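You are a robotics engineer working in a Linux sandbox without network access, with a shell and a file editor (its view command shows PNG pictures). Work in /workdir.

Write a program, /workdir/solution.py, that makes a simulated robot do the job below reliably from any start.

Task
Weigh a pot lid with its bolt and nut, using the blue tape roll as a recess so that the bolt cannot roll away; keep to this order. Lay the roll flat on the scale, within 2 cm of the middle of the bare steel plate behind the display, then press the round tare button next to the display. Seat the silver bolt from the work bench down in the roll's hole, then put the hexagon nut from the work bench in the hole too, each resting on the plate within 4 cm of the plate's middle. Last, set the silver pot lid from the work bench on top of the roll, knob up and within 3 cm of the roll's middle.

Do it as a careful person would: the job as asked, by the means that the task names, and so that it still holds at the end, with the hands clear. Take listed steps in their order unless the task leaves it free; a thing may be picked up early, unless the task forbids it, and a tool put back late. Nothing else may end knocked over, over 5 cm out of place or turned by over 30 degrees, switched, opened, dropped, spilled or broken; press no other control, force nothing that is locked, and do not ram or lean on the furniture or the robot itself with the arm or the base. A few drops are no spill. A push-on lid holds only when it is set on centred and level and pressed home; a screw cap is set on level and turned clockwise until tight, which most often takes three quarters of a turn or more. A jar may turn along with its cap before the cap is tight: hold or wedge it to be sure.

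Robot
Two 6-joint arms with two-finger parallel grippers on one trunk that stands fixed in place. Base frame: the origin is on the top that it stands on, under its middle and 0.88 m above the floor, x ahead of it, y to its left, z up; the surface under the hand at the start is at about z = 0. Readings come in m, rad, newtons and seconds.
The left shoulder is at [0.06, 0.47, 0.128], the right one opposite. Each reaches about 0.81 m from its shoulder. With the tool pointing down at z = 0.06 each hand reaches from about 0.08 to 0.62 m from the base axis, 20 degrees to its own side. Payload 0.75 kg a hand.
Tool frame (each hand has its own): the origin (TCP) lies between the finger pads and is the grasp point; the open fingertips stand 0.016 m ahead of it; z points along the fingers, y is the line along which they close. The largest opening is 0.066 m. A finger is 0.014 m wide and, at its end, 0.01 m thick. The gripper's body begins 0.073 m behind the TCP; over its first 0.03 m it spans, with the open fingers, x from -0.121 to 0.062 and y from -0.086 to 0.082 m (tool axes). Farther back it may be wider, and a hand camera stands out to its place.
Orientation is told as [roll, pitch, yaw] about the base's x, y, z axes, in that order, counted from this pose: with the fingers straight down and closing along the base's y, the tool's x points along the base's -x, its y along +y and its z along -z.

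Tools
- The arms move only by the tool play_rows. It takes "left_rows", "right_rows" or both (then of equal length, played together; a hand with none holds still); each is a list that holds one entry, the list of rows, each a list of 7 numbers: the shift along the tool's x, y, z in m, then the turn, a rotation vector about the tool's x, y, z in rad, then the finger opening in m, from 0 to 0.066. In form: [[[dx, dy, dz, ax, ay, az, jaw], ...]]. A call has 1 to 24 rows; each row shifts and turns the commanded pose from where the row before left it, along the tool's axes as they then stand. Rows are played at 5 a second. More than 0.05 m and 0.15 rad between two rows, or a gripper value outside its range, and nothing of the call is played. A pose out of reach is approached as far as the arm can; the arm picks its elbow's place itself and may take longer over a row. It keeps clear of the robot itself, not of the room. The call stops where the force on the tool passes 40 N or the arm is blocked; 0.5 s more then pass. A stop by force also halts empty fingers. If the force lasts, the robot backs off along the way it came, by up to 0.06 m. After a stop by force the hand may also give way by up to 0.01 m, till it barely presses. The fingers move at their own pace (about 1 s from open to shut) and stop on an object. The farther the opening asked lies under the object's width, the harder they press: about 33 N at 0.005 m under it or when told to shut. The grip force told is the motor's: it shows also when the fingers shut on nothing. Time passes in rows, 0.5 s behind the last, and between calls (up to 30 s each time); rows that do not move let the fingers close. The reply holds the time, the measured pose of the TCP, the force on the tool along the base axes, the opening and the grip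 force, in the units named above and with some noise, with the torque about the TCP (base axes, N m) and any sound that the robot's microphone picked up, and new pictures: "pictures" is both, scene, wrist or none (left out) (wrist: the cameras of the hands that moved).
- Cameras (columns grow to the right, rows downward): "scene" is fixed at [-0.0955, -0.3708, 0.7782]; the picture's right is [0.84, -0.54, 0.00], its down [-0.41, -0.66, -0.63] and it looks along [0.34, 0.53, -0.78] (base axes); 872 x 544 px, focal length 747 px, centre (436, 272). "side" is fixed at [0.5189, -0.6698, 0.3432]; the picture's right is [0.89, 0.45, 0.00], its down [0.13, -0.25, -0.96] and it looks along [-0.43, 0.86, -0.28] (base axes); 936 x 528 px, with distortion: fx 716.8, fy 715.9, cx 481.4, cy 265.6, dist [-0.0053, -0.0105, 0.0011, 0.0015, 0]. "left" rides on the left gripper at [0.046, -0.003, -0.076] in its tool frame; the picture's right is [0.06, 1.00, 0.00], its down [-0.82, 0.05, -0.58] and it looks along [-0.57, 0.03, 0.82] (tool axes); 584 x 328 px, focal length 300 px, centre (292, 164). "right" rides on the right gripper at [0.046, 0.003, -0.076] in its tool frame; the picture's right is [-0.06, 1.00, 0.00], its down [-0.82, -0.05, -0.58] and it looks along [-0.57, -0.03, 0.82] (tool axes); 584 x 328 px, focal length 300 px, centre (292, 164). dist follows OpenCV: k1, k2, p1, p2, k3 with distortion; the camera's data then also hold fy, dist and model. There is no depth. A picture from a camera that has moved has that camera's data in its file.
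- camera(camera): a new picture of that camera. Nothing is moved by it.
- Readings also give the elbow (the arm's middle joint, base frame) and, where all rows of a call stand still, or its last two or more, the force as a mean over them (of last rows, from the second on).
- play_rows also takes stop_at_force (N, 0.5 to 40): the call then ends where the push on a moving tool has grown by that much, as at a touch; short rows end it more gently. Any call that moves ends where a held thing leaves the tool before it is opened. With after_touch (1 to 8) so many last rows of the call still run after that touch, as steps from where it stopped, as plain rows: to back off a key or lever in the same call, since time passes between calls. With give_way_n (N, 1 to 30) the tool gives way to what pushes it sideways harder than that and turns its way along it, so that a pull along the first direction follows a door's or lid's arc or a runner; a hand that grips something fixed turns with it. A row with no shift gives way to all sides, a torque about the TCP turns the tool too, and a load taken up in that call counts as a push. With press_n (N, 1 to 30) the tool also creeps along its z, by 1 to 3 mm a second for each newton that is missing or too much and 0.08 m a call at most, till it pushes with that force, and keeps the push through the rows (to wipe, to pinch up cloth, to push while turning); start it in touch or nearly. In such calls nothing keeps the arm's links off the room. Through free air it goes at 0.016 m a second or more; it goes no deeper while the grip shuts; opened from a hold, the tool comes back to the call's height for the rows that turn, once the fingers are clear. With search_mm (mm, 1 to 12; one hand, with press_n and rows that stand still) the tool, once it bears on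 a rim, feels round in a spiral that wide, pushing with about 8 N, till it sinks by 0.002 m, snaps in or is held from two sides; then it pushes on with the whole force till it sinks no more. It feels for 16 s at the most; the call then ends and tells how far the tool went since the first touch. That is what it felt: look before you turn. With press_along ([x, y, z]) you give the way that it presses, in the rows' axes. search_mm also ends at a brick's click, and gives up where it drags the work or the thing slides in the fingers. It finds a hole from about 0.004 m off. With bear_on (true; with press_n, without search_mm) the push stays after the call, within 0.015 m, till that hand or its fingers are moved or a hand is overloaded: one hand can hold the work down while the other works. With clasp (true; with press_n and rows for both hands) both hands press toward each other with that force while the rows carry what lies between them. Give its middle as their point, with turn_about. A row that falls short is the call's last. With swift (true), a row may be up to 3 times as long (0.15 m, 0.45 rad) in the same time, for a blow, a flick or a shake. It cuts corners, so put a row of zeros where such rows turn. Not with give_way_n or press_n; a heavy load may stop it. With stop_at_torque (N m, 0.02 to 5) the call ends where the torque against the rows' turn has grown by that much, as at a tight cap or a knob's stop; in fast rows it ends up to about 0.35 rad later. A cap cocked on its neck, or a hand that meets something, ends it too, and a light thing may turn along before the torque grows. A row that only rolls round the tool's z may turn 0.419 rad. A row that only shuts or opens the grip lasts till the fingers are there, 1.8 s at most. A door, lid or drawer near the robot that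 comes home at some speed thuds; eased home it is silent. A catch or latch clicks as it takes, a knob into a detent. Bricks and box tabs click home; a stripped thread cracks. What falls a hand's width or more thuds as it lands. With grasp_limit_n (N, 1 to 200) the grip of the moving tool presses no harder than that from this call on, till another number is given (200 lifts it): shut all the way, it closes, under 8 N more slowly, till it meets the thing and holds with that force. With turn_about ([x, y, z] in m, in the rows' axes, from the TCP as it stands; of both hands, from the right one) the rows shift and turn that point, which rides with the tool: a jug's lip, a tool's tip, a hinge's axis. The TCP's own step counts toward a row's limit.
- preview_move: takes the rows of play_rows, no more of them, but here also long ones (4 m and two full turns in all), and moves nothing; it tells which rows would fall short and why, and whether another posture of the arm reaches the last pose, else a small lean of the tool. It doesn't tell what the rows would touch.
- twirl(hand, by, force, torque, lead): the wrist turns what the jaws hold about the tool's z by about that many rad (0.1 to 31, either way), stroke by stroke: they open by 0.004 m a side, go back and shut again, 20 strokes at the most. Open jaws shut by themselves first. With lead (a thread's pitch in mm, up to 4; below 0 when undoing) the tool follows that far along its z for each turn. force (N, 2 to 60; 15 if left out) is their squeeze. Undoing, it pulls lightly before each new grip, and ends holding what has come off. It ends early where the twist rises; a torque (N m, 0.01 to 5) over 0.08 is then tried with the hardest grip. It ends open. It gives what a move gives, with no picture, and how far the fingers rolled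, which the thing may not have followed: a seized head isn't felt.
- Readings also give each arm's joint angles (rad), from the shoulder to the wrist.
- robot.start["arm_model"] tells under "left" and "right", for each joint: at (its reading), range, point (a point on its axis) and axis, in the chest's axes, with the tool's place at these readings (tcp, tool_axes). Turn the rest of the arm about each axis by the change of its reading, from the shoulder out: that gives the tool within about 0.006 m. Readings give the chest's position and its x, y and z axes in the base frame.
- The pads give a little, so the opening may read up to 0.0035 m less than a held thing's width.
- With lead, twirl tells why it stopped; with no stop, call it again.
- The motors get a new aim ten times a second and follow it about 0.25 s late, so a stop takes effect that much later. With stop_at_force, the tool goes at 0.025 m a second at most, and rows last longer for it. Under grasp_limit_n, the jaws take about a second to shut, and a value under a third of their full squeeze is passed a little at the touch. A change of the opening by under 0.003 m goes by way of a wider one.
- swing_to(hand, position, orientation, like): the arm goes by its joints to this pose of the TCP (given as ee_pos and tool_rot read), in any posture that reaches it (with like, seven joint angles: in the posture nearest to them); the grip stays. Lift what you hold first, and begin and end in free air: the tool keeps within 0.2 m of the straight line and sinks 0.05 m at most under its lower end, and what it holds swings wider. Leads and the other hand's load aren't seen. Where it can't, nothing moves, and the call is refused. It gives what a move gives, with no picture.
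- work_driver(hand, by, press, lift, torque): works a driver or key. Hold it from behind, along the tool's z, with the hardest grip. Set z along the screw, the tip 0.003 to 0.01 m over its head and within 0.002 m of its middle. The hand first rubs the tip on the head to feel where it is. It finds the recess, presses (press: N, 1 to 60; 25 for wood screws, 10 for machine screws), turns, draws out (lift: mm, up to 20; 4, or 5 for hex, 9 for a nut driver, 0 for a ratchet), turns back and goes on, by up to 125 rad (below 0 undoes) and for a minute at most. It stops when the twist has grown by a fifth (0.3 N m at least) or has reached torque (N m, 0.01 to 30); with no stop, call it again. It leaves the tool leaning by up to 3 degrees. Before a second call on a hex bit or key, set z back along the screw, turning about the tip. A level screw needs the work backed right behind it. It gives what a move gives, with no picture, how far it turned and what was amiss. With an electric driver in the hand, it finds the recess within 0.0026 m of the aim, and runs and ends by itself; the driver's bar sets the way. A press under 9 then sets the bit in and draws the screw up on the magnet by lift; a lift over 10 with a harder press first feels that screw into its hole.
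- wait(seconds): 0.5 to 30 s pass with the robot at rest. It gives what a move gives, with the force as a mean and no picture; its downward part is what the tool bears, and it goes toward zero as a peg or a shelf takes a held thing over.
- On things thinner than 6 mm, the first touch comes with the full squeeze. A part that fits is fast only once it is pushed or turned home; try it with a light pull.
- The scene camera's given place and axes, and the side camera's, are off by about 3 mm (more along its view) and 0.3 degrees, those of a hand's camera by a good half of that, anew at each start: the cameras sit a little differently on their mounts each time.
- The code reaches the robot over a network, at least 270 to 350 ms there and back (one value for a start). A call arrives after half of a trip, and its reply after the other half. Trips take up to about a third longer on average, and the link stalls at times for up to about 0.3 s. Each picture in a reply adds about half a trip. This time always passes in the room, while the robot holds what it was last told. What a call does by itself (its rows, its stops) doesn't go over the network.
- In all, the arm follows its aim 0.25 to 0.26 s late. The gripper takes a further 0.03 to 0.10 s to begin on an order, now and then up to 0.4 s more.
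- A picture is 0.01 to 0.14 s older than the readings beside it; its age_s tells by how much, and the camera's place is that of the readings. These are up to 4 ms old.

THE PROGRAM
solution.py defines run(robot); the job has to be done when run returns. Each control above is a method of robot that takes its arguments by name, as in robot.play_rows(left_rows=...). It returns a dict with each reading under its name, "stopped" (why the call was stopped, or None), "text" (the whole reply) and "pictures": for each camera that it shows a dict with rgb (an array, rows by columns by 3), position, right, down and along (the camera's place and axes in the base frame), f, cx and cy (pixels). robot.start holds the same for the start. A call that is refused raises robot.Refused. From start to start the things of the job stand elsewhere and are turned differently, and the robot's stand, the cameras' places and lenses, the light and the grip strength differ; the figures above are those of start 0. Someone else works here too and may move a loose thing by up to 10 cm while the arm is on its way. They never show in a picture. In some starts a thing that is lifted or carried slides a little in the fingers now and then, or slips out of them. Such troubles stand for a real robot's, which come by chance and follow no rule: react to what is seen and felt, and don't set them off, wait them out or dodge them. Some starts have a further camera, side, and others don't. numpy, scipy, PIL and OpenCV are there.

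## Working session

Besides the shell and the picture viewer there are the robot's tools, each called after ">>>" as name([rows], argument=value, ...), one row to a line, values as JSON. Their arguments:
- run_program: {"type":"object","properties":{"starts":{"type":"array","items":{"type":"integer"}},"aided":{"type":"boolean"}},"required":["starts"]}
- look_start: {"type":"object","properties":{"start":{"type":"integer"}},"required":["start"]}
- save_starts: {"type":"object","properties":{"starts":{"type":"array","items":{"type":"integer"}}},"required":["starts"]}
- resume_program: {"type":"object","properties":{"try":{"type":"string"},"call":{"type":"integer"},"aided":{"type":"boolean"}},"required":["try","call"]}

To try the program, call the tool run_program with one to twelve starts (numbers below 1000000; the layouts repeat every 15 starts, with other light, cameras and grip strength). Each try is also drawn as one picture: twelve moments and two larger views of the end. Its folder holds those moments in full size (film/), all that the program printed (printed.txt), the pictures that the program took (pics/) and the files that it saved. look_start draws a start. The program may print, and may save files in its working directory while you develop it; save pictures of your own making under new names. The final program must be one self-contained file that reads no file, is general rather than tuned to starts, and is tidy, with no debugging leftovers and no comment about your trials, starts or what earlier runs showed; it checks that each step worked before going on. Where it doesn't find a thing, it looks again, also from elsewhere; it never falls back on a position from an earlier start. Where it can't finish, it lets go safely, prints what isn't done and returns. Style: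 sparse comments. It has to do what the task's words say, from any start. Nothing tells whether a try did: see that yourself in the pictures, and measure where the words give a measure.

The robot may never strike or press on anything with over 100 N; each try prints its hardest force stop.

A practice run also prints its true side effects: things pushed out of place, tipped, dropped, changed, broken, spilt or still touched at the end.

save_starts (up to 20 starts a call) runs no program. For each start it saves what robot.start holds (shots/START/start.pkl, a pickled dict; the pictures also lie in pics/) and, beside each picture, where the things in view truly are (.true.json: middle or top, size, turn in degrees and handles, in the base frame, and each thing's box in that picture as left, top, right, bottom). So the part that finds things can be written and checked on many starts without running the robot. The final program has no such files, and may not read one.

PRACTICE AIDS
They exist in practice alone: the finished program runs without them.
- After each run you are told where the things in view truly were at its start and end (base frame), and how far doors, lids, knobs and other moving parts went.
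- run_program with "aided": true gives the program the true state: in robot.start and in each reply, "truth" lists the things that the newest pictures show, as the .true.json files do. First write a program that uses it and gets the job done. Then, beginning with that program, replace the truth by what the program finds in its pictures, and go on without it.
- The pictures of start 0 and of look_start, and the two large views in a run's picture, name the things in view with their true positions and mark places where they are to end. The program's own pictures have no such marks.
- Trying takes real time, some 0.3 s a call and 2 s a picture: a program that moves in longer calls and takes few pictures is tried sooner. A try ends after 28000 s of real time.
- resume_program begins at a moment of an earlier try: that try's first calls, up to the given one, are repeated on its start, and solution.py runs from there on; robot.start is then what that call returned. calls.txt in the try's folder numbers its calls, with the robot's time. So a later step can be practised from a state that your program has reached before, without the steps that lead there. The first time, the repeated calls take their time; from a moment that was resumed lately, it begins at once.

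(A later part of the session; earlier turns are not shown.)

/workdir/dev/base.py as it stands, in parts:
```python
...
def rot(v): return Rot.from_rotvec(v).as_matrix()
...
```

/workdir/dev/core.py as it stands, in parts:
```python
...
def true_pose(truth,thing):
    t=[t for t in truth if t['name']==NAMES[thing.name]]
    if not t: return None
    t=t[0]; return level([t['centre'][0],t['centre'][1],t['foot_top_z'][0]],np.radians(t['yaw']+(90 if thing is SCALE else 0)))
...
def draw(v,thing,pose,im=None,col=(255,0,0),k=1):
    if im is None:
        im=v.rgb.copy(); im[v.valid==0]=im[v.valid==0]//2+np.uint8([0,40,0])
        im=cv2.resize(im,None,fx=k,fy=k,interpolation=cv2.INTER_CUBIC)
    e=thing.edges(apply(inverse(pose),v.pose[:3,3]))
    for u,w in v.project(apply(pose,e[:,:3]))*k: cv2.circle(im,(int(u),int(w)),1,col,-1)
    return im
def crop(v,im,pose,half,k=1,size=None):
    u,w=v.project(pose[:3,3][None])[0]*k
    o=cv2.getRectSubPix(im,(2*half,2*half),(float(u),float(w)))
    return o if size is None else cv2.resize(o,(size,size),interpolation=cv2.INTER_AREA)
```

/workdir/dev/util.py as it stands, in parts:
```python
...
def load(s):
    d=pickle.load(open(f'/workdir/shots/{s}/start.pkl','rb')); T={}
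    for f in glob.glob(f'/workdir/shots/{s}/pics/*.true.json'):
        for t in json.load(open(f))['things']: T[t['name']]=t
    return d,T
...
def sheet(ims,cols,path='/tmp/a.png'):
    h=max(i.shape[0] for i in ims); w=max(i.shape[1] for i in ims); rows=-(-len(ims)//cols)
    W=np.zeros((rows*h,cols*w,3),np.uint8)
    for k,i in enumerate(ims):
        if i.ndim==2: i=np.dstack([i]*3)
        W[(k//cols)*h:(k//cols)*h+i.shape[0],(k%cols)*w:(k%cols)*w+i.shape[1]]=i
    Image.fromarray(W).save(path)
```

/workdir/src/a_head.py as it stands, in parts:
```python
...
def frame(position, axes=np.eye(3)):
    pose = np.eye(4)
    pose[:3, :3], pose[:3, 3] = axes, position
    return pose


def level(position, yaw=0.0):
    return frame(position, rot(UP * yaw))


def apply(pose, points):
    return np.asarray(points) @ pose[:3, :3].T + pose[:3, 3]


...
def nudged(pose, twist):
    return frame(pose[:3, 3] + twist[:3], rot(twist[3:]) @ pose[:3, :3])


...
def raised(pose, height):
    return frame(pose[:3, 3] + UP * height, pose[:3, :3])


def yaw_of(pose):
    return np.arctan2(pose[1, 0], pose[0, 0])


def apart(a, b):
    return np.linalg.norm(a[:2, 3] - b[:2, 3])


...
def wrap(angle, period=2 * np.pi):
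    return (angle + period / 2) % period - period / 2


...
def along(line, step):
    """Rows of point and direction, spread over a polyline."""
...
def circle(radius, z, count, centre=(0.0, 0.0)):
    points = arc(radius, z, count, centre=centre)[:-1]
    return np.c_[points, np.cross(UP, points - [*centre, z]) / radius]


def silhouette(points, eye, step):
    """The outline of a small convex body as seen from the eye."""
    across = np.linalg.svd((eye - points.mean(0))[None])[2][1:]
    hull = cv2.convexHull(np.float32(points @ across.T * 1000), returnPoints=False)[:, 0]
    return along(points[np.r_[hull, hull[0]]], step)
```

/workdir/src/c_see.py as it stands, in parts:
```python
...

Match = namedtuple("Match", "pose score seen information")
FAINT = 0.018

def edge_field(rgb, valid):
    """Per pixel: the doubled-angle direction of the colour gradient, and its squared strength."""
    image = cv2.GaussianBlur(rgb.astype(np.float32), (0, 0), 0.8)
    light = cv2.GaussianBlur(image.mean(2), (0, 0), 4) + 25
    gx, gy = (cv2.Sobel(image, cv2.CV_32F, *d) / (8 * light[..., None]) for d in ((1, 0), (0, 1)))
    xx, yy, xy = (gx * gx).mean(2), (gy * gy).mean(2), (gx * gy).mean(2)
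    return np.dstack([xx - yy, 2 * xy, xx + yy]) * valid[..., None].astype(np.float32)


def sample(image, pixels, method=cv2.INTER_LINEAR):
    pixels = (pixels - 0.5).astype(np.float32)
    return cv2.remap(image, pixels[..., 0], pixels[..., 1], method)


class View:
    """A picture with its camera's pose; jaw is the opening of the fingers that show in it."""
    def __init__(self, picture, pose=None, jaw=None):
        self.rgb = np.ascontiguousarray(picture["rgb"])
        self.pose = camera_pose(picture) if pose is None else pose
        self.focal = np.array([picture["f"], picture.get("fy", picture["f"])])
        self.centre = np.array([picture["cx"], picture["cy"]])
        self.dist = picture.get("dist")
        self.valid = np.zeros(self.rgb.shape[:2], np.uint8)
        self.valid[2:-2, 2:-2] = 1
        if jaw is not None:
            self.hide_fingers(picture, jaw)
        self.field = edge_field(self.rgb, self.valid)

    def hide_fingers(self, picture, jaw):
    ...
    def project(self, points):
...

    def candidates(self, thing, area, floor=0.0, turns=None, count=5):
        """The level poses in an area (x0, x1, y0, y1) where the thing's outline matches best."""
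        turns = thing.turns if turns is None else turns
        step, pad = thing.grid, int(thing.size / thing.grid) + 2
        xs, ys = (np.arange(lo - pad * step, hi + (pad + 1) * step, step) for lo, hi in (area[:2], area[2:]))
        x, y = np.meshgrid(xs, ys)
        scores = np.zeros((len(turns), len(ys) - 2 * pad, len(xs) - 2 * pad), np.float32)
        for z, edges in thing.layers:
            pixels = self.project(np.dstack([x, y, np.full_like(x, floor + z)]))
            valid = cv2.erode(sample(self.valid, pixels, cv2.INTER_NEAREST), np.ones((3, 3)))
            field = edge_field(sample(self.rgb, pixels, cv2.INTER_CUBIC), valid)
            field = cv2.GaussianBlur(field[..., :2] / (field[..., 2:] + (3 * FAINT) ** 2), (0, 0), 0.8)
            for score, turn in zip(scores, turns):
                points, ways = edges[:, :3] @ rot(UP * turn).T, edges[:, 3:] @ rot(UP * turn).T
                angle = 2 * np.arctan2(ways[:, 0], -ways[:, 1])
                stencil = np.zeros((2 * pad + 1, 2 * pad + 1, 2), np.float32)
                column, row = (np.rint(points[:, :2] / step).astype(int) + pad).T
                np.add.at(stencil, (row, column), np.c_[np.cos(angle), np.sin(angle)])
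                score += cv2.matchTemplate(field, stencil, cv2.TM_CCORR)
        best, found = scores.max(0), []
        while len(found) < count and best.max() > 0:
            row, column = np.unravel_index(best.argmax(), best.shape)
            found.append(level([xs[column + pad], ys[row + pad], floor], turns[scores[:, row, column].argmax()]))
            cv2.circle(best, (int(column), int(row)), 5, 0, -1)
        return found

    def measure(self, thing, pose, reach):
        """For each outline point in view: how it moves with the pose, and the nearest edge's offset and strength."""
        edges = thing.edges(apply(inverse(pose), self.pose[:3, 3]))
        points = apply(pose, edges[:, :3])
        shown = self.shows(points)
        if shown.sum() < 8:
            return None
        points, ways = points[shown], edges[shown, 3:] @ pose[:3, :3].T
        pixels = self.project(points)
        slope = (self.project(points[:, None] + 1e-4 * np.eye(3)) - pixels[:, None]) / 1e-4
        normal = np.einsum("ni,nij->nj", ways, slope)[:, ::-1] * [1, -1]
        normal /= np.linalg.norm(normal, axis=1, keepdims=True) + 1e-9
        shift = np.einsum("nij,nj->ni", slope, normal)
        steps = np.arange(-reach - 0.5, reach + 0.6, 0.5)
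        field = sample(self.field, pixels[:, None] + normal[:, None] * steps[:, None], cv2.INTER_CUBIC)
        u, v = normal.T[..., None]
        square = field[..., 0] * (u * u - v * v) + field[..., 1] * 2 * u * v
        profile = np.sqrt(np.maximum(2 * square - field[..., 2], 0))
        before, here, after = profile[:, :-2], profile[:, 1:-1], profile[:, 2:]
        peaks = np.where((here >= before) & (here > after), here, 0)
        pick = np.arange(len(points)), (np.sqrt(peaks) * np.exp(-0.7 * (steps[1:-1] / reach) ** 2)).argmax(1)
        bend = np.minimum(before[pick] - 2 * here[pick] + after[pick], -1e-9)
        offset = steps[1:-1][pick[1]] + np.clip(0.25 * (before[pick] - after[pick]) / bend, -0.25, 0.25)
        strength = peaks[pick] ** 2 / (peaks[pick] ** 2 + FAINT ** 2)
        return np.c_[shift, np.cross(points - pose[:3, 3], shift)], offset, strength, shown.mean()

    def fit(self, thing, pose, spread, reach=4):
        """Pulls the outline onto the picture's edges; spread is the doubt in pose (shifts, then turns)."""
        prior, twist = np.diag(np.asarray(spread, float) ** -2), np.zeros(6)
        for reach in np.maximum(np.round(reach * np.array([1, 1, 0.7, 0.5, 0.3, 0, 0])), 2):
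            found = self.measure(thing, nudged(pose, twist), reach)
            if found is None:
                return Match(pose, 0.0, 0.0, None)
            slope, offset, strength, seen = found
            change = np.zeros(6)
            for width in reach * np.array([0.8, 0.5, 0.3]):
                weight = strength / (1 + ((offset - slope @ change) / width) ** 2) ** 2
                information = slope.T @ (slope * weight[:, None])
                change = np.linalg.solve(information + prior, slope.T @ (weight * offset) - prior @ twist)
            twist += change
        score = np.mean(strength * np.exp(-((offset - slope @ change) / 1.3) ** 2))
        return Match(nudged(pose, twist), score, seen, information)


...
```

```bash
cd /workdir/src; cat > b_things.py <<'E'

# ---------------------------------------------------------------- the things

def ramp(value, low, high):
    return float(np.clip((value - low) / (high - low), 0, 1))


class Thing:
    """outline: edges to fit; layers: level edges to search for; body, around: where its colour is judged."""

    turns = [0.0]

    def edges(self, eye):
        return self.outline

    def likeness(self, view, pose):
        body, around = view.colours(apply(pose, self.body)), view.colours(apply(pose, self.around))
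        return self.judge(body, around) if min(len(body), len(around)) >= 4 else 0.0

    def judge(self, body, around):
        body, around = body.mean(1), around.mean(1)
        ground = np.median(around)
        unrest = np.percentile(np.abs(around - ground), 65) + 0.06 * ground + 1
        return ramp((np.percentile(body, 40) - ground) / unrest, 0.5, 5)


class Scale(Thing):
    name, height, size, grid, turns = "scale", 0.018, 0.14, 0.0025, np.radians(np.arange(0, 360, 4))
    plate = np.array([0.018, 0.0, 0.018])
    button = np.array([-0.0855, -0.055, 0.021])
    corners = [arc(0.02, 0.0175, 6, k * np.pi / 2, (k + 1) * np.pi / 2, (x * 0.0895, y * 0.0645))
               for k, (x, y) in enumerate([(1, 1), (-1, 1), (-1, -1), (1, -1)])]
    display = np.array([[-0.073, 0.03, 0.018], [-0.097, 0.03, 0.018], [-0.097, -0.03, 0.018],
                        [-0.073, -0.03, 0.018], [-0.073, 0.03, 0.018]])
    outline = np.vstack([along(np.vstack(corners + [corners[0][:1]]), 0.007), along(display, 0.003),
                         circle(0.009, 0.02, 16, button[:2])])
    layers = [(0.018, outline)]

    def likeness(self, view, pose):
        return 1.0


class Roll(Thing):
    name, height, size, grid = "roll", 0.025, 0.06, 0.0015
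    outer, core, hole = 0.056, 0.0412, 0.0378
    top = np.vstack([circle(outer, height, 64), circle(core, height, 48), circle(hole, height, 32)])
    layers = [(height, top[:112])]
    body, around = arc(0.049, height, 48), arc(0.0395, height, 48)

    def edges(self, eye):
        foot = circle(self.outer, 0.0, 48)
        return np.vstack([self.top, foot[foot[:, :2] @ eye[:2] > 2 * self.outer ** 2]])

    def judge(self, body, around):
        blue, core = (np.log((c[:, 2] + 5) / (c[:, 0] + 5)) for c in (body, around))
        return ramp(np.percentile(blue, 60) - np.percentile(core, 40), 0.1, 0.5)


class Lid(Thing):
    name, height, size, grid = "lid", 0.062, 0.092, 0.002
    radius, knob = 0.0875, 0.019
    layers = [(0.0035, circle(radius, 0.0035, 80)), (0.0145, circle(0.0695, 0.0145, 48)), (0.056, circle(knob, 0.056, 24))]
    outline = np.vstack([edges for _, edges in layers] + [circle(0.015, 0.0605, 16)])
    body = np.vstack([arc(0.079, 0.006, 40), arc(0.05, 0.018, 40)])

    def likeness(self, view, pose):
        colours = view.colours(apply(pose, self.body)) + 10
        return 1 - ramp(np.median(colours.max(1) / colours.min(1)), 1.35, 1.7) if len(colours) else 0.0


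class Nut(Thing):
    name, height, size, grid, turns = "nut", 0.008, 0.012, 0.0007, np.radians(np.arange(0, 60, 10))
    outline = np.vstack([along(arc(0.0092, 0.0075, 6), 0.0018), circle(0.0043, height, 14)])
    layers = [(height, outline)]
    body, around = arc(0.0066, height, 18), np.vstack([arc(0.014, 0.005, 18), arc(0.018, 0.005, 18)])


class Bolt(Thing):
    name, height, size, grid, turns = "bolt", 0.017, 0.034, 0.001, np.radians(np.arange(0, 360, 9))
    lying = frame([0, 0, 0.0069], rot([0, 0.066, 0]) @ rot([0, np.pi / 2, 0]) @ rot(UP * np.pi / 2))
    head = apply(lying, np.vstack([arc(0.0096, z, 6) for z in (-0.028, -0.022)]))
    shank = apply(lying, np.vstack([arc(0.0048, z, 16) for z in (-0.022, 0.028)]))
    body = apply(lying, np.linspace(-0.026, 0.026, 27)[:, None] * UP)
    around = np.vstack([arc(0.014, 0.007, 10, -np.pi / 2, np.pi / 2, (0.022, 0)),
                        arc(0.016, 0.007, 10, np.pi / 2, 1.5 * np.pi, (-0.024, 0)), body[::3] + [0, 0.012, 0], body[::3] - [0, 0.012, 0]])

    def __init__(self):
        self.layers = [(0.008, self.edges(UP * 10))]

    def edges(self, eye):
        head, shank = silhouette(self.head, eye, 0.0016), silhouette(self.shank, eye, 0.0024)
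        joined = (head[:, 0] > -0.025) & (np.abs(head[:, 1]) < 0.006) & (np.abs(head[:, 3]) < 0.7)
        return np.vstack([head[~joined], shank[shank[:, 0] > -0.018]])


SCALE, ROLL, LID, NUT, BOLT = Scale(), Roll(), Lid(), Nut(), Bolt()

E
python3 - <<'E'
s=open('c_see.py').read()
a=s.index('    def candidates'); b=s.index('    def measure')
s=s[:a]+'''    def candidates(self, thing, area, floor=0.0, turns=None, count=5, bright=False):
        """The level poses in an area (x0, x1, y0, y1) where the thing's outline matches best."""
        turns = thing.turns if turns is None else turns
        step, pad = thing.grid, int(thing.size / thing.grid) + 8
        xs, ys = (np.arange(lo - pad * step, hi + (pad + 1) * step, step) for lo, hi in (area[:2], area[2:]))
        x, y = np.meshgrid(xs, ys)
        scores = np.zeros((len(turns), len(ys) - 2 * pad, len(xs) - 2 * pad), np.float32)
        for z, edges in thing.layers:
            pixels = self.project(np.dstack([x, y, np.full_like(x, floor + z)]))
            image = sample(self.rgb, pixels, cv2.INTER_CUBIC)
            valid = cv2.erode(sample(self.valid, pixels, cv2.INTER_NEAREST), np.ones((3, 3)))
            field = edge_field(image, valid)
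            field = cv2.GaussianBlur(field[..., :2] / (field[..., 2:] + (3 * FAINT) ** 2), (0, 0), 0.8)
            if bright:
                field = np.dstack([field, highlights(image) * valid])
            for score, turn in zip(scores, turns):
                stencil = np.zeros((2 * pad + 1, 2 * pad + 1, field.shape[2]), np.float32)
                cells = lambda points: tuple((np.rint((points @ rot(UP * turn).T)[:, 1::-1] / step).astype(int) + pad).T)
                angle = 2 * (np.arctan2(edges[:, 3], -edges[:, 4]) + turn)
                np.add.at(stencil[..., :2], cells(edges[:, :3]), np.c_[np.cos(angle), np.sin(angle)])
                if bright:
                    np.add.at(stencil[..., 2], cells(thing.body), 0.6 * len(edges) / len(thing.body))
                    np.add.at(stencil[..., 2], cells(thing.around), -0.9 * len(edges) / len(thing.around))
                score += cv2.matchTemplate(field, stencil, cv2.TM_CCORR)
        best, found = scores.max(0), []
        while len(found) < count and best.max() > 0:
            row, column = np.unravel_index(best.argmax(), best.shape)
            found.append(level([xs[column + pad], ys[row + pad], floor], turns[scores[:, row, column].argmax()]))
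            cv2.circle(best, (int(column), int(row)), 6, 0, -1)
        return found

'''+s[b:]
s=s.replace('''def sample(''','''def highlights(rgb):
    """How far each pixel is lighter than the ground about it, from 0 to 1."""
    grey = rgb.min(2)
    return np.clip((np.log((grey + 10.0) / (cv2.medianBlur(grey, 41) + 10.0)) - 0.1) / 0.5, 0, 1).astype(np.float32)


def sample(''')
s=s.replace('"pose score seen information"','"pose score seen likeness information"').replace("Match(pose, 0.0, 0.0, None)","Match(pose, 0.0, 0.0, 0.0, None)")
s=s.replace("return Match(nudged(pose, twist), score, seen, information)","pose = nudged(pose, twist)\n        return Match(pose, score, seen, thing.likeness(self, pose), information)")
open('c_see.py','w').write(s)
E
cd ../dev; cat > t3.py <<'E'
from core import *
import sys
def ev(v,th,p,area=BENCH,reach=3):
    ms=[v.fit(th,q,[.01,.01,.002,.006,.006,.2 if len(th.turns)>1 else .001],reach) for q in v.candidates(th,area,count=8,bright=th in(NUT,BOLT))]
    ok=lambda m:apart(m.pose,p)<.015 and (th in(ROLL,LID,NUT) or abs(wrap(yaw_of(m.pose)-yaw_of(p)))<.3)
    g=[(m.score,m.likeness,i) for i,m in enumerate(ms) if ok(m)]; b=[(m.score*min(1,m.seen/.6),m.likeness) for m in ms if apart(m.pose,p)>.015]
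    k=lambda x:x[0]*(.3+.7*x[1])
    return ('%.2f,%.1f#%d'%max(g,key=k) if g else '    --    ')+'/%.2f,%.1f'%max(b+[(0,0)],key=k)
if __name__=='__main__':
  for th in (BOLT,NUT):
    rows=[];t0=time.time()
    for s in range(20):
        d,T=load(s); p=true_pose(T.values(),th); line=[]
        rows.append('%2d '%s+' '.join(ev(View(d['pictures'][c]),th,p) for c in('scene','side')))
    print(th.name,'%.1fs'%((time.time()-t0)/40))
    for i in range(0,len(rows),4): print(' | '.join(rows[i:i+4]))
  from t2 import V
  for th in (BOLT,NUT,ROLL,LID):
    print(th.name); rows=[]
    for s,v,p in V[th.name]:
        a=(p[0,3]-.12,p[0,3]+.12,p[1,3]-.12,p[1,3]+.12)
        m=max((v.fit(th,q,[.01,.01,.004,.01,.01,.2 if len(th.turns)>1 else .001],5) for q in v.candidates(th,a,count=4,bright=th in(NUT,BOLT))),key=lambda m:m.score*(.3+.7*m.likeness))
        rows.append(ev(v,th,p,a,5)+' %4.1f %4.1f %4.1f'%tuple((m.pose-p)[:3,3]*1e3))
    for i in range(0,len(rows),6 if th in(BOLT,NUT) else 4): print(' | '.join(rows[i:i+(3 if th in(BOLT,NUT) else 4)]))
E
python3 t3.py
```

```text
bolt 3.4s
 0 0.59,1.0#0/0.51,0.6 0.69,0.4#0/0.33,0.9 |  1 0.54,1.0#0/0.50,0.3 0.50,0.8#0/0.55,0.0 |  2 0.55,1.0#0/0.58,1.0 0.45,0.9#0/0.50,0.0 |  3 0.63,1.0#0/0.62,0.6     --    /0.31,0.7
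 4 0.57,1.0#0/0.39,1.0 0.48,1.0#1/0.52,1.0 |  5 0.67,1.0#2/0.46,0.8 0.50,1.0#0/0.44,1.0 |  6 0.66,1.0#0/0.53,0.7 0.50,1.0#3/0.45,0.8 |  7 0.60,1.0#0/0.50,0.7 0.51,0.3#0/0.46,1.0
 8 0.51,1.0#0/0.33,1.0 0.54,0.7#0/0.42,0.6 |  9 0.50,1.0#0/0.56,0.5 0.54,0.2#0/0.27,0.9 | 10 0.64,1.0#0/0.48,1.0 0.47,1.0#1/0.41,0.3 | 11     --    /0.60,1.0 0.64,1.0#2/0.45,1.0
12 0.59,1.0#0/0.53,0.4 0.45,0.7#1/0.48,0.3 | 13 0.59,1.0#0/0.48,0.6 0.55,0.6#0/0.41,0.0 | 14 0.61,1.0#2/0.41,1.0 0.67,1.0#2/0.55,1.0 | 15 0.65,1.0#1/0.48,1.0 0.52,0.2#0/0.40,0.2
16 0.54,1.0#0/0.59,0.4 0.52,0.8#0/0.48,1.0 | 17 0.60,1.0#0/0.65,0.7 0.57,1.0#0/0.38,1.0 | 18 0.58,0.6#0/0.39,0.2 0.73,1.0#1/0.54,1.0 | 19 0.60,1.0#0/0.56,1.0 0.61,0.4#0/0.48,0.1Traceback (most recent call last):
  File "/workdir/dev/t3.py", line 14, in <module>
    rows.append('%2d '%s+' '.join(ev(View(d['pictures'][c]),th,p) for c in('scene','side')))
                         ~~~~~~~~^^^^^^^^^^^^^^^^^^^^^^^^^^^^^^^^^^^^^^^^^^^^^^^^^^^^^^^^^^
  File "/workdir/dev/t3.py", line 14, in <genexpr>
    rows.append('%2d '%s+' '.join(ev(View(d['pictures'][c]),th,p) for c in('scene','side')))
                                  ~~^^^^^^^^^^^^^^^^^^^^^^^^^^^^^
  File "/workdir/dev/t3.py", line 4, in ev
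    ms=[v.fit(th,q,[.01,.01,.002,.006,.006,.2 if len(th.turns)>1 else .001],reach) for q in v.candidates(th,area,count=8,bright=th in(NUT,BOLT))]
                                                                                            ~~~~~~~~~~~~^^^^^^^^^^^^^^^^^^^^^^^^^^^^^^^^^^^^^^^^
  File "/workdir/src/c_see.py", line 89, in candidates
    np.add.at(stencil[..., 2], cells(thing.around), -0.9 * len(edges) / len(thing.around))
    ~~~~~~~~~^^^^^^^^^^^^^^^^^^^^^^^^^^^^^^^^^^^^^^^^^^^^^^^^^^^^^^^^^^^^^^^^^^^^^^^^^^^^^
IndexError: index 51 is out of bounds for axis 1 with size 51
```

```bash
cd /workdir/src; sed -i 's|int(thing.size / thing.grid) + 8|int((thing.size + 0.009) / thing.grid) + 1|' c_see.py; cd ../dev; sed -i 's/for th in (BOLT,NUT):/for th in (NUT,):/' t3.py; python3 t3.py
```

```text
nut 1.0s
 0 0.76,1.0#1/0.44,0.2 0.60,0.8#0/0.54,0.3 |  1 0.76,1.0#3/0.38,0.9 0.50,0.2#2/0.36,1.0 |  2 0.86,1.0#0/0.56,1.0 0.48,0.2#5/0.55,0.8 |  3 0.78,1.0#0/0.43,0.3 0.52,0.4#2/0.68,0.3
 4 0.76,1.0#0/0.48,0.0 0.58,0.1#2/0.34,0.6 |  5 0.81,1.0#6/0.63,1.0 0.65,1.0#2/0.59,0.1 |  6 0.80,1.0#0/0.59,0.3 0.65,1.0#2/0.44,0.5 |  7 0.72,0.7#0/0.71,0.8 0.81,1.0#0/0.65,0.2
 8 0.74,1.0#1/0.36,0.7 0.62,0.5#0/0.60,0.5 |  9 0.69,1.0#2/0.52,0.6 0.60,0.6#1/0.62,0.5 | 10 0.66,1.0#1/0.51,0.9 0.56,1.0#0/0.67,0.3 | 11 0.78,1.0#0/0.61,0.7 0.52,0.4#1/0.59,1.0
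12 0.83,0.9#7/0.65,0.8 0.73,1.0#1/0.63,0.2 | 13 0.76,1.0#0/0.42,0.4 0.58,0.3#4/0.53,0.6 | 14 0.84,1.0#2/0.55,0.2 0.86,1.0#0/0.59,0.5 | 15 0.78,1.0#0/0.45,1.0 0.71,1.0#6/0.64,0.7
16 0.81,1.0#0/0.64,0.5 0.60,0.3#0/0.45,1.0 | 17 0.73,1.0#7/0.72,0.6 0.69,1.0#0/0.36,0.4 | 18 0.87,1.0#0/0.41,0.4 0.60,0.6#1/0.56,0.9 | 19 0.81,1.0#0/0.46,1.0 0.55,0.9#1/0.62,0.3
bolt
0.64,1.0#0/0.33,1.0 -1.2 -3.0  3.0 | 0.61,1.0#0/0.26,1.0  1.9 -3.5  1.9 | 0.69,1.0#0/0.32,1.0  3.0 -2.6 -0.4
0.49,1.0#0/0.30,1.0  3.0 -4.4 -2.9 | 0.63,1.0#0/0.30,1.0  2.6 -1.6  0.7 | 0.60,1.0#0/0.43,1.0  2.4 -1.2  0.9
0.49,1.0#1/0.29,1.0  2.2  1.1 -4.1 | 0.27,1.0#0/0.31,1.0  0.3 -3.8 -4.8 | 0.51,1.0#1/0.33,1.0  2.1 -2.3  0.1
0.51,1.0#0/0.30,1.0  3.0 -0.1 -3.7 | 0.45,1.0#0/0.23,0.9 -2.3 -4.2 -3.0 | 0.52,1.0#1/0.44,1.0  5.9  0.1 -7.7
nut
0.77,1.0#0/0.27,0.5 -1.2  4.5  3.2 | 0.80,1.0#0/0.29,0.4  0.9  3.2  4.6 | 0.80,1.0#0/0.49,0.0 -0.6  4.3  4.6
0.60,1.0#0/0.28,0.1  0.7  0.2  1.7 | 0.53,0.8#0/0.26,0.2 -0.5  0.2  7.7 | 0.44,0.8#0/0.22,0.2 -0.8  0.4  7.2
0.67,1.0#0/0.25,0.1 -0.8  1.0  2.3 | 0.62,1.0#0/0.23,0.2 -1.2  1.9  6.7 | 0.66,1.0#0/0.17,0.1 -1.4  1.8  6.1
0.70,1.0#0/0.30,0.2 -0.2  0.6  1.6 | 0.54,1.0#0/0.26,1.0 -1.4  2.1  7.5 | 0.58,1.0#0/0.22,0.5 -1.5  2.1  7.1
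roll
0.98,1.0#0/0.20,0.7  3.5  0.1  2.6 | 0.97,1.0#0/0.31,1.0  4.5  1.7  0.8 | 0.96,1.0#0/0.27,1.0  1.1 -0.8 -0.7 | 0.96,1.0#0/0.25,0.9  1.6  0.6 -0.9
0.95,1.0#0/0.25,0.8  2.0  0.3  0.5 | 0.95,1.0#0/0.28,1.0  2.8  0.7 -0.1 | 0.96,1.0#0/0.26,1.0  1.7 -0.0 -0.8 | 0.96,1.0#0/0.27,1.0  2.3  0.9 -0.9
0.96,1.0#0/0.24,0.8  1.1  0.1  1.2 | 0.97,1.0#0/0.26,1.0  1.9 -0.2  1.3 | 0.98,1.0#0/0.26,0.7  1.5  0.2  1.5 | 0.97,1.0#0/0.29,0.9  1.9  0.8  0.8
0.93,1.0#0/0.26,0.8  0.2 -0.3 -0.1 | 0.94,1.0#0/0.24,0.9  0.9  0.0 -0.6 | 0.97,1.0#0/0.28,0.9  2.0  0.2  1.3 | 0.97,1.0#0/0.23,1.0  2.2  0.7  0.4
lid
0.80,1.0#0/0.23,1.0  2.3  6.5  2.0 | 0.78,1.0#0/0.28,1.0  2.2  1.9  0.1 | 0.79,1.0#0/0.26,1.0  0.8  0.3  3.2 | 0.75,1.0#0/0.24,1.0  4.7 -0.2  2.9
0.73,1.0#0/0.24,1.0  0.9  0.4  3.7 | 0.70,1.0#0/0.23,1.0  1.2 -0.2  3.3 | 0.70,1.0#0/0.22,1.0  0.6  1.1  2.6 | 0.69,1.0#0/0.21,1.0  1.3 -0.4  2.1
0.80,1.0#0/0.26,1.0  1.3  1.6  2.3 | 0.75,1.0#0/0.27,1.0  1.2  0.4  2.2 | 0.77,1.0#0/0.29,1.0  1.6  0.4  3.5 | 0.72,1.0#0/0.30,1.0  1.7 -0.2  3.6
0.75,1.0#0/0.26,1.0  1.1  1.2  3.0 | 0.69,1.0#0/0.21,1.0  1.1  0.4  2.9 | 0.85,1.0#0/0.29,1.0  1.8  0.1  3.4 | 0.83,1.0#0/0.29,1.0  1.8 -0.6  2.9
```

```bash
cd /workdir/dev; cat > t4.py <<'E'
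from core import *
from t2 import V
ims=[]
for th,half in ((BOLT,240),(NUT,80)):
    for s,v,p in V[th.name][2::3][:6]:
        a=(p[0,3]-.02,p[0,3]+.02,p[1,3]-.02,p[1,3]+.02)
        m=max((v.fit(th,q,[.01,.01,.0005,.005,.005,.2],5) for q in v.candidates(th,a,count=4,bright=True)),key=lambda m:m.score)
        ims.append(crop(v,draw(v,th,m.pose,k=3),raised(m.pose,.007),half,3,480 if th is BOLT else 240))
sheet([np.hstack(ims[:3]),np.hstack(ims[3:6]),np.hstack(ims[6:])],1)
E
python3 t4.py
```

```text
(no output)
```

View /tmp/a.png

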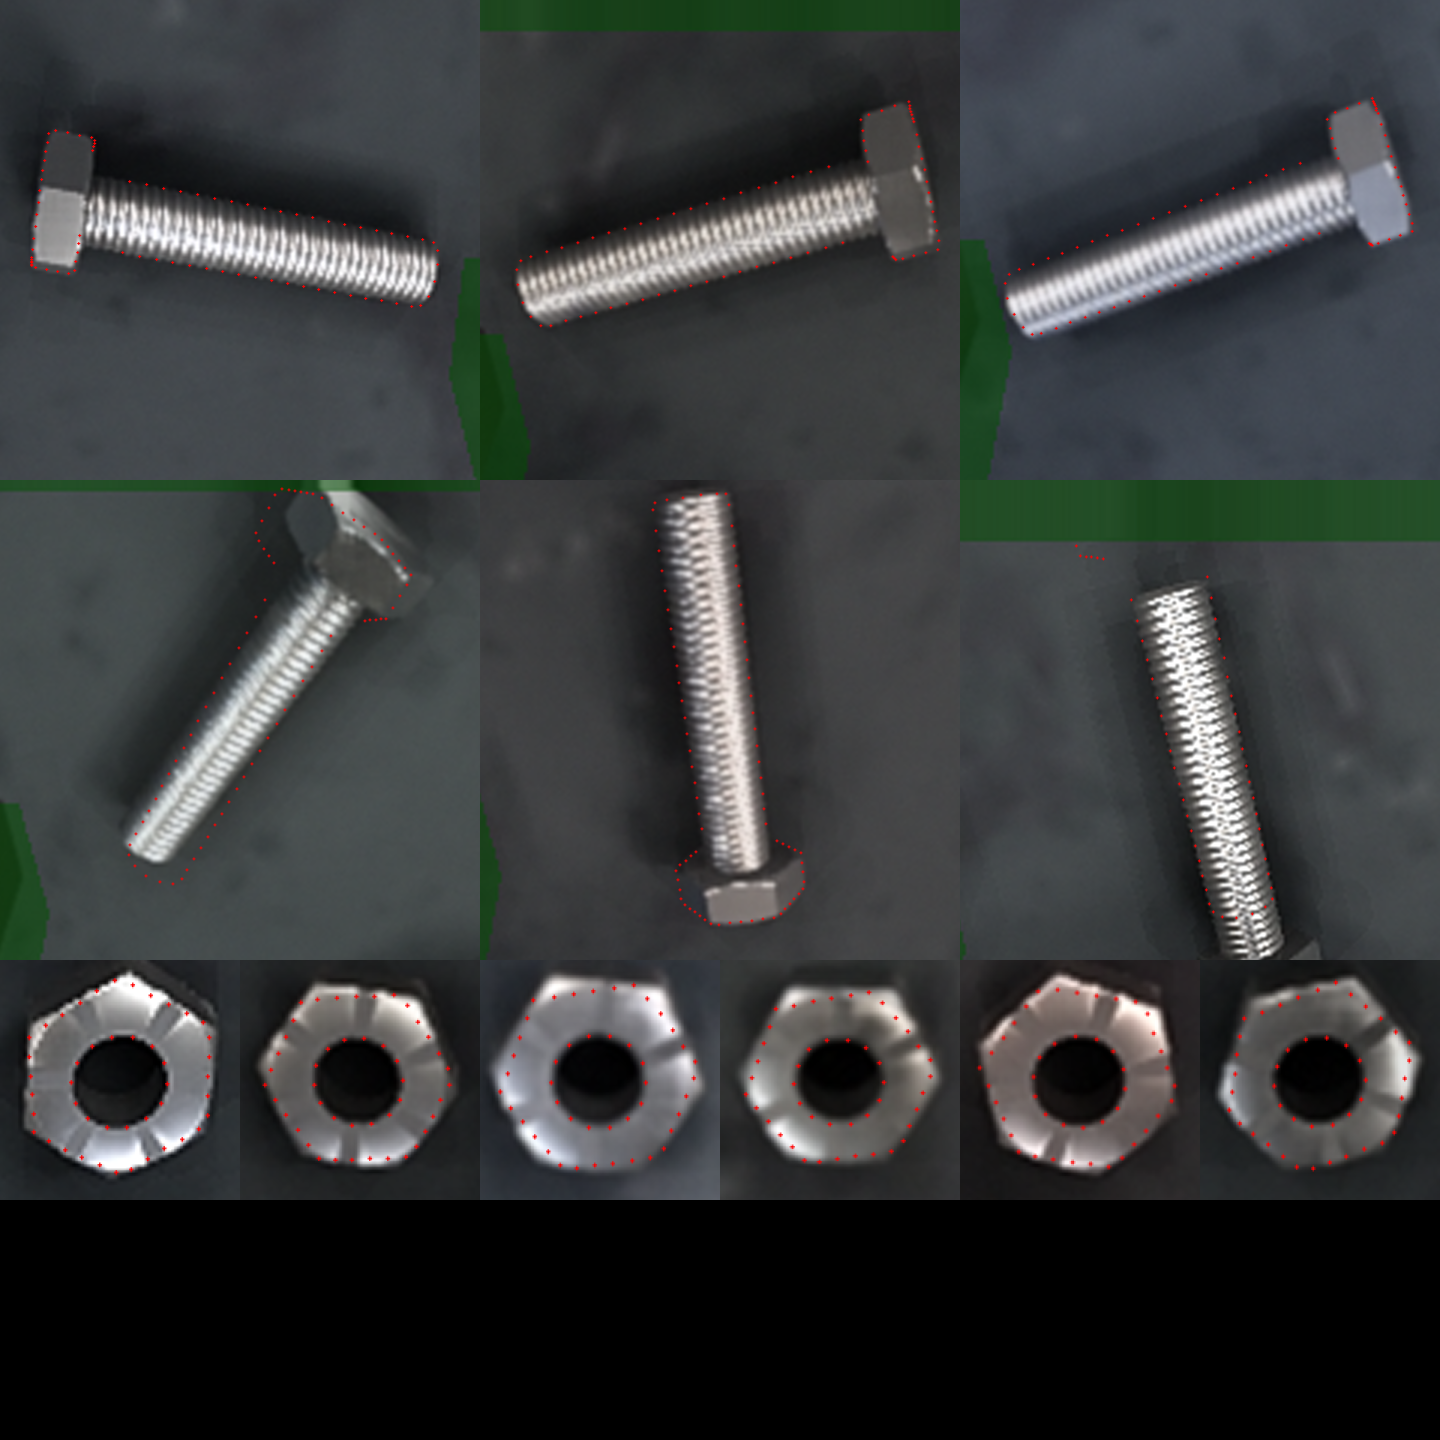

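```bash
cd /workdir/src; python3 - <<'E'
s=open('c_see.py').read()
s=s.replace('''def edge_field(rgb, valid):''','''def edge_field(rgb, valid, coarse=1.0):''')
s=s.replace('''(0, 0), 0.8)
    light = cv2.GaussianBlur(image.mean(2), (0, 0), 4) + 25
    gx, gy = (cv2.Sobel(image, cv2.CV_32F, *d) / (8 * light[..., None]) for d in ((1, 0), (0, 1)))''','''(0, 0), 0.8 * coarse)
    light = cv2.GaussianBlur(image.mean(2), (0, 0), 4 * coarse) + 25
    gx, gy = (cv2.Sobel(image, cv2.CV_32F, *d) * coarse / (8 * light[..., None]) for d in ((1, 0), (0, 1)))''')
s=s.replace("        self.field = edge_field(self.rgb, self.valid)\n","        self.fields = {}\n")
s=s.replace("def measure(self, thing, pose, reach):","def measure(self, thing, pose, reach, coarse):")
s=s.replace('''        steps = np.arange(-reach - 0.5, reach + 0.6, 0.5)
        field = sample(self.field, pixels[:, None] + normal[:, None] * steps[:, None], cv2.INTER_CUBIC)''','''        steps = np.arange(-reach - 0.5, reach + 0.6, 0.5)
        if coarse not in self.fields:
            self.fields[coarse] = edge_field(self.rgb, self.valid, coarse)
        field = sample(self.fields[coarse], pixels[:, None] + coarse * normal[:, None] * steps[:, None], cv2.INTER_CUBIC)''')
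s=s.replace('''shift = np.einsum("nij,nj->ni", slope, normal)''','''shift = np.einsum("nij,nj->ni", slope, normal) / coarse''')
s=s.replace('''        for reach in np.maximum(''','''        coarse = max(1.0, round(2 * thing.grain * self.focal[0] / np.linalg.norm((pose - self.pose)[:3, 3])) / 2)
        for reach in np.maximum(''')
s=s.replace("nudged(pose, twist), reach)\n","nudged(pose, twist), reach, coarse)\n")
open('c_see.py','w').write(s)
s=open('b_things.py').read()
s=s.replace("    turns = [0.0]\n","    turns, grain = [0.0], 0.0\n")
s=s.replace('''    def likeness(self, view, pose):
        body, around''','''    def variants(self, pose):
        return [pose]

    def likeness(self, view, pose):
        body, around''')
s=s.replace("along(arc(0.0092, 0.0075, 6), 0.0018), circle(0.0043, height, 14)","along(arc(0.0098, 0.0073, 6), 0.0019), circle(0.0042, height, 14)")
s=s.replace('''    lying = frame''','''    grain = 0.001
    lying = frame''')
s=s.replace("arc(0.0048, z, 16)","arc(0.0044, z, 16)")
s=s.replace('''        return np.vstack([head[~joined], shank[shank[:, 0] > -0.018]])
''','''        neck = along([[-0.0215, -0.003, 0.0125], [-0.0215, 0.003, 0.0125]], 0.002)
        return np.vstack([head[~joined], shank[shank[:, 0] > -0.018], neck])

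    def variants(self, pose):
        return [pose, pose @ level([0.006, 0, 0], np.pi)]
''')
open('b_things.py','w').write(s)
E
cd ../dev; cat > t4.py <<'E'
from core import *
from t2 import V
ims=[]
for th,half in ((BOLT,80),(NUT,80)):
    rows=[]
    for s,v,p in V[th.name]:
        a=(p[0,3]-.12,p[0,3]+.12,p[1,3]-.12,p[1,3]+.12)
        ms=[v.fit(th,w,[.003,.003,.003,.005,.005,.15],3) for q in v.candidates(th,a,count=4,bright=True) for w in th.variants(q)]
        m=max(ms,key=lambda m:m.score*(.3+.7*m.likeness))
        per=np.pi/3 if th is NUT else 2*np.pi
        other=max([x.score for x in ms if apart(x.pose,p)>.015 or abs(wrap(yaw_of(x.pose)-yaw_of(p),per))>.6]+[0])
        rows.append('%.2f/%.2f %4.1f %4.1f %4.1f %4.0f'%(m.score,other,*((m.pose-p)[:3,3]*1e3),np.degrees(wrap(yaw_of(m.pose)-yaw_of(p),per))))
    for i in range(0,len(rows),3): print(' | '.join(rows[i:i+3]))
E
python3 t4.py
```

```text
0.63/0.39 -0.5 -1.9  1.1    2 | 0.68/0.42  2.3 -2.8  1.4    2 | 0.65/0.42  2.3 -3.6  0.3    1
0.61/0.40  1.7 -1.1 -0.7   -0 | 0.64/0.39  0.8 -0.0  0.5    0 | 0.65/0.41  0.8 -0.3  0.1   -0
0.64/0.47  3.3 -4.1 -2.2    3 | 0.71/0.47  3.3 -1.6  0.6    1 | 0.68/0.44  2.5 -1.2  1.3    1
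0.54/0.35  1.1 -0.7 -0.1    2 | 0.58/0.35  1.8  0.2  0.2    1 | 0.46/0.30 -4.3 -0.4 -0.6    1
0.69/0.64  2.3  0.1 -3.3    0 | 0.60/0.46  2.6 -1.9 -0.1    2 | 0.53/0.44  2.5 -3.0  0.5    2
0.53/0.47  0.3 -2.1  0.5    2 | 0.53/0.44  3.1  0.3 -0.2   -1 | 0.53/0.48  2.3  0.0  0.4   -2
0.74/0.64  2.7  0.4 -3.7    2 | 0.59/0.47  1.5 -1.0  0.1    3 | 0.60/0.44  1.1 -1.3 -0.1    3
0.58/0.43  1.8 -0.1  0.9    1 | 0.63/0.42  3.1  0.3  0.4    1 | 0.62/0.41  2.8  0.6  0.8    1
0.92/0.00 -0.2  3.6  0.7    2 | 0.95/0.28  2.7  1.9 -0.8   -0 | 0.92/0.22  1.3  3.1 -0.7    0
0.87/0.35 -0.6  0.9  1.4   -1 | 0.90/0.00  1.5  0.8  0.8    1 | 0.91/0.00  1.1  0.9  0.5    1
0.83/0.00  0.4  0.6  1.4   -1 | 0.84/0.00  1.5  0.4  1.4    1 | 0.84/0.00  1.3  0.8  1.3    1
0.88/0.00  0.2 -0.5  1.2    3 | 0.85/0.00  1.3 -0.6  0.9    2 | 0.86/0.17  1.3 -0.8  0.9    2
0.93/0.00 -0.7  1.1  1.6   -1 | 0.93/0.00  0.9  1.2  0.7   -1 | 0.93/0.00  0.8  1.1  0.4   -0
0.88/0.49 -0.5  0.9  1.4    1 | 0.91/0.42  2.0  1.5  1.1    0 | 0.92/0.00  1.7  1.3  0.8    0
0.88/0.00  0.0  0.9  1.2    4 | 0.92/0.00  0.9  1.0  1.1    1 | 0.92/0.00  0.9  1.2  1.1    1
0.92/0.00  0.5  1.1  1.1    1 | 0.94/0.00  2.3  0.1  0.5    0 | 0.92/0.00  2.7  0.2 -0.0    0
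```

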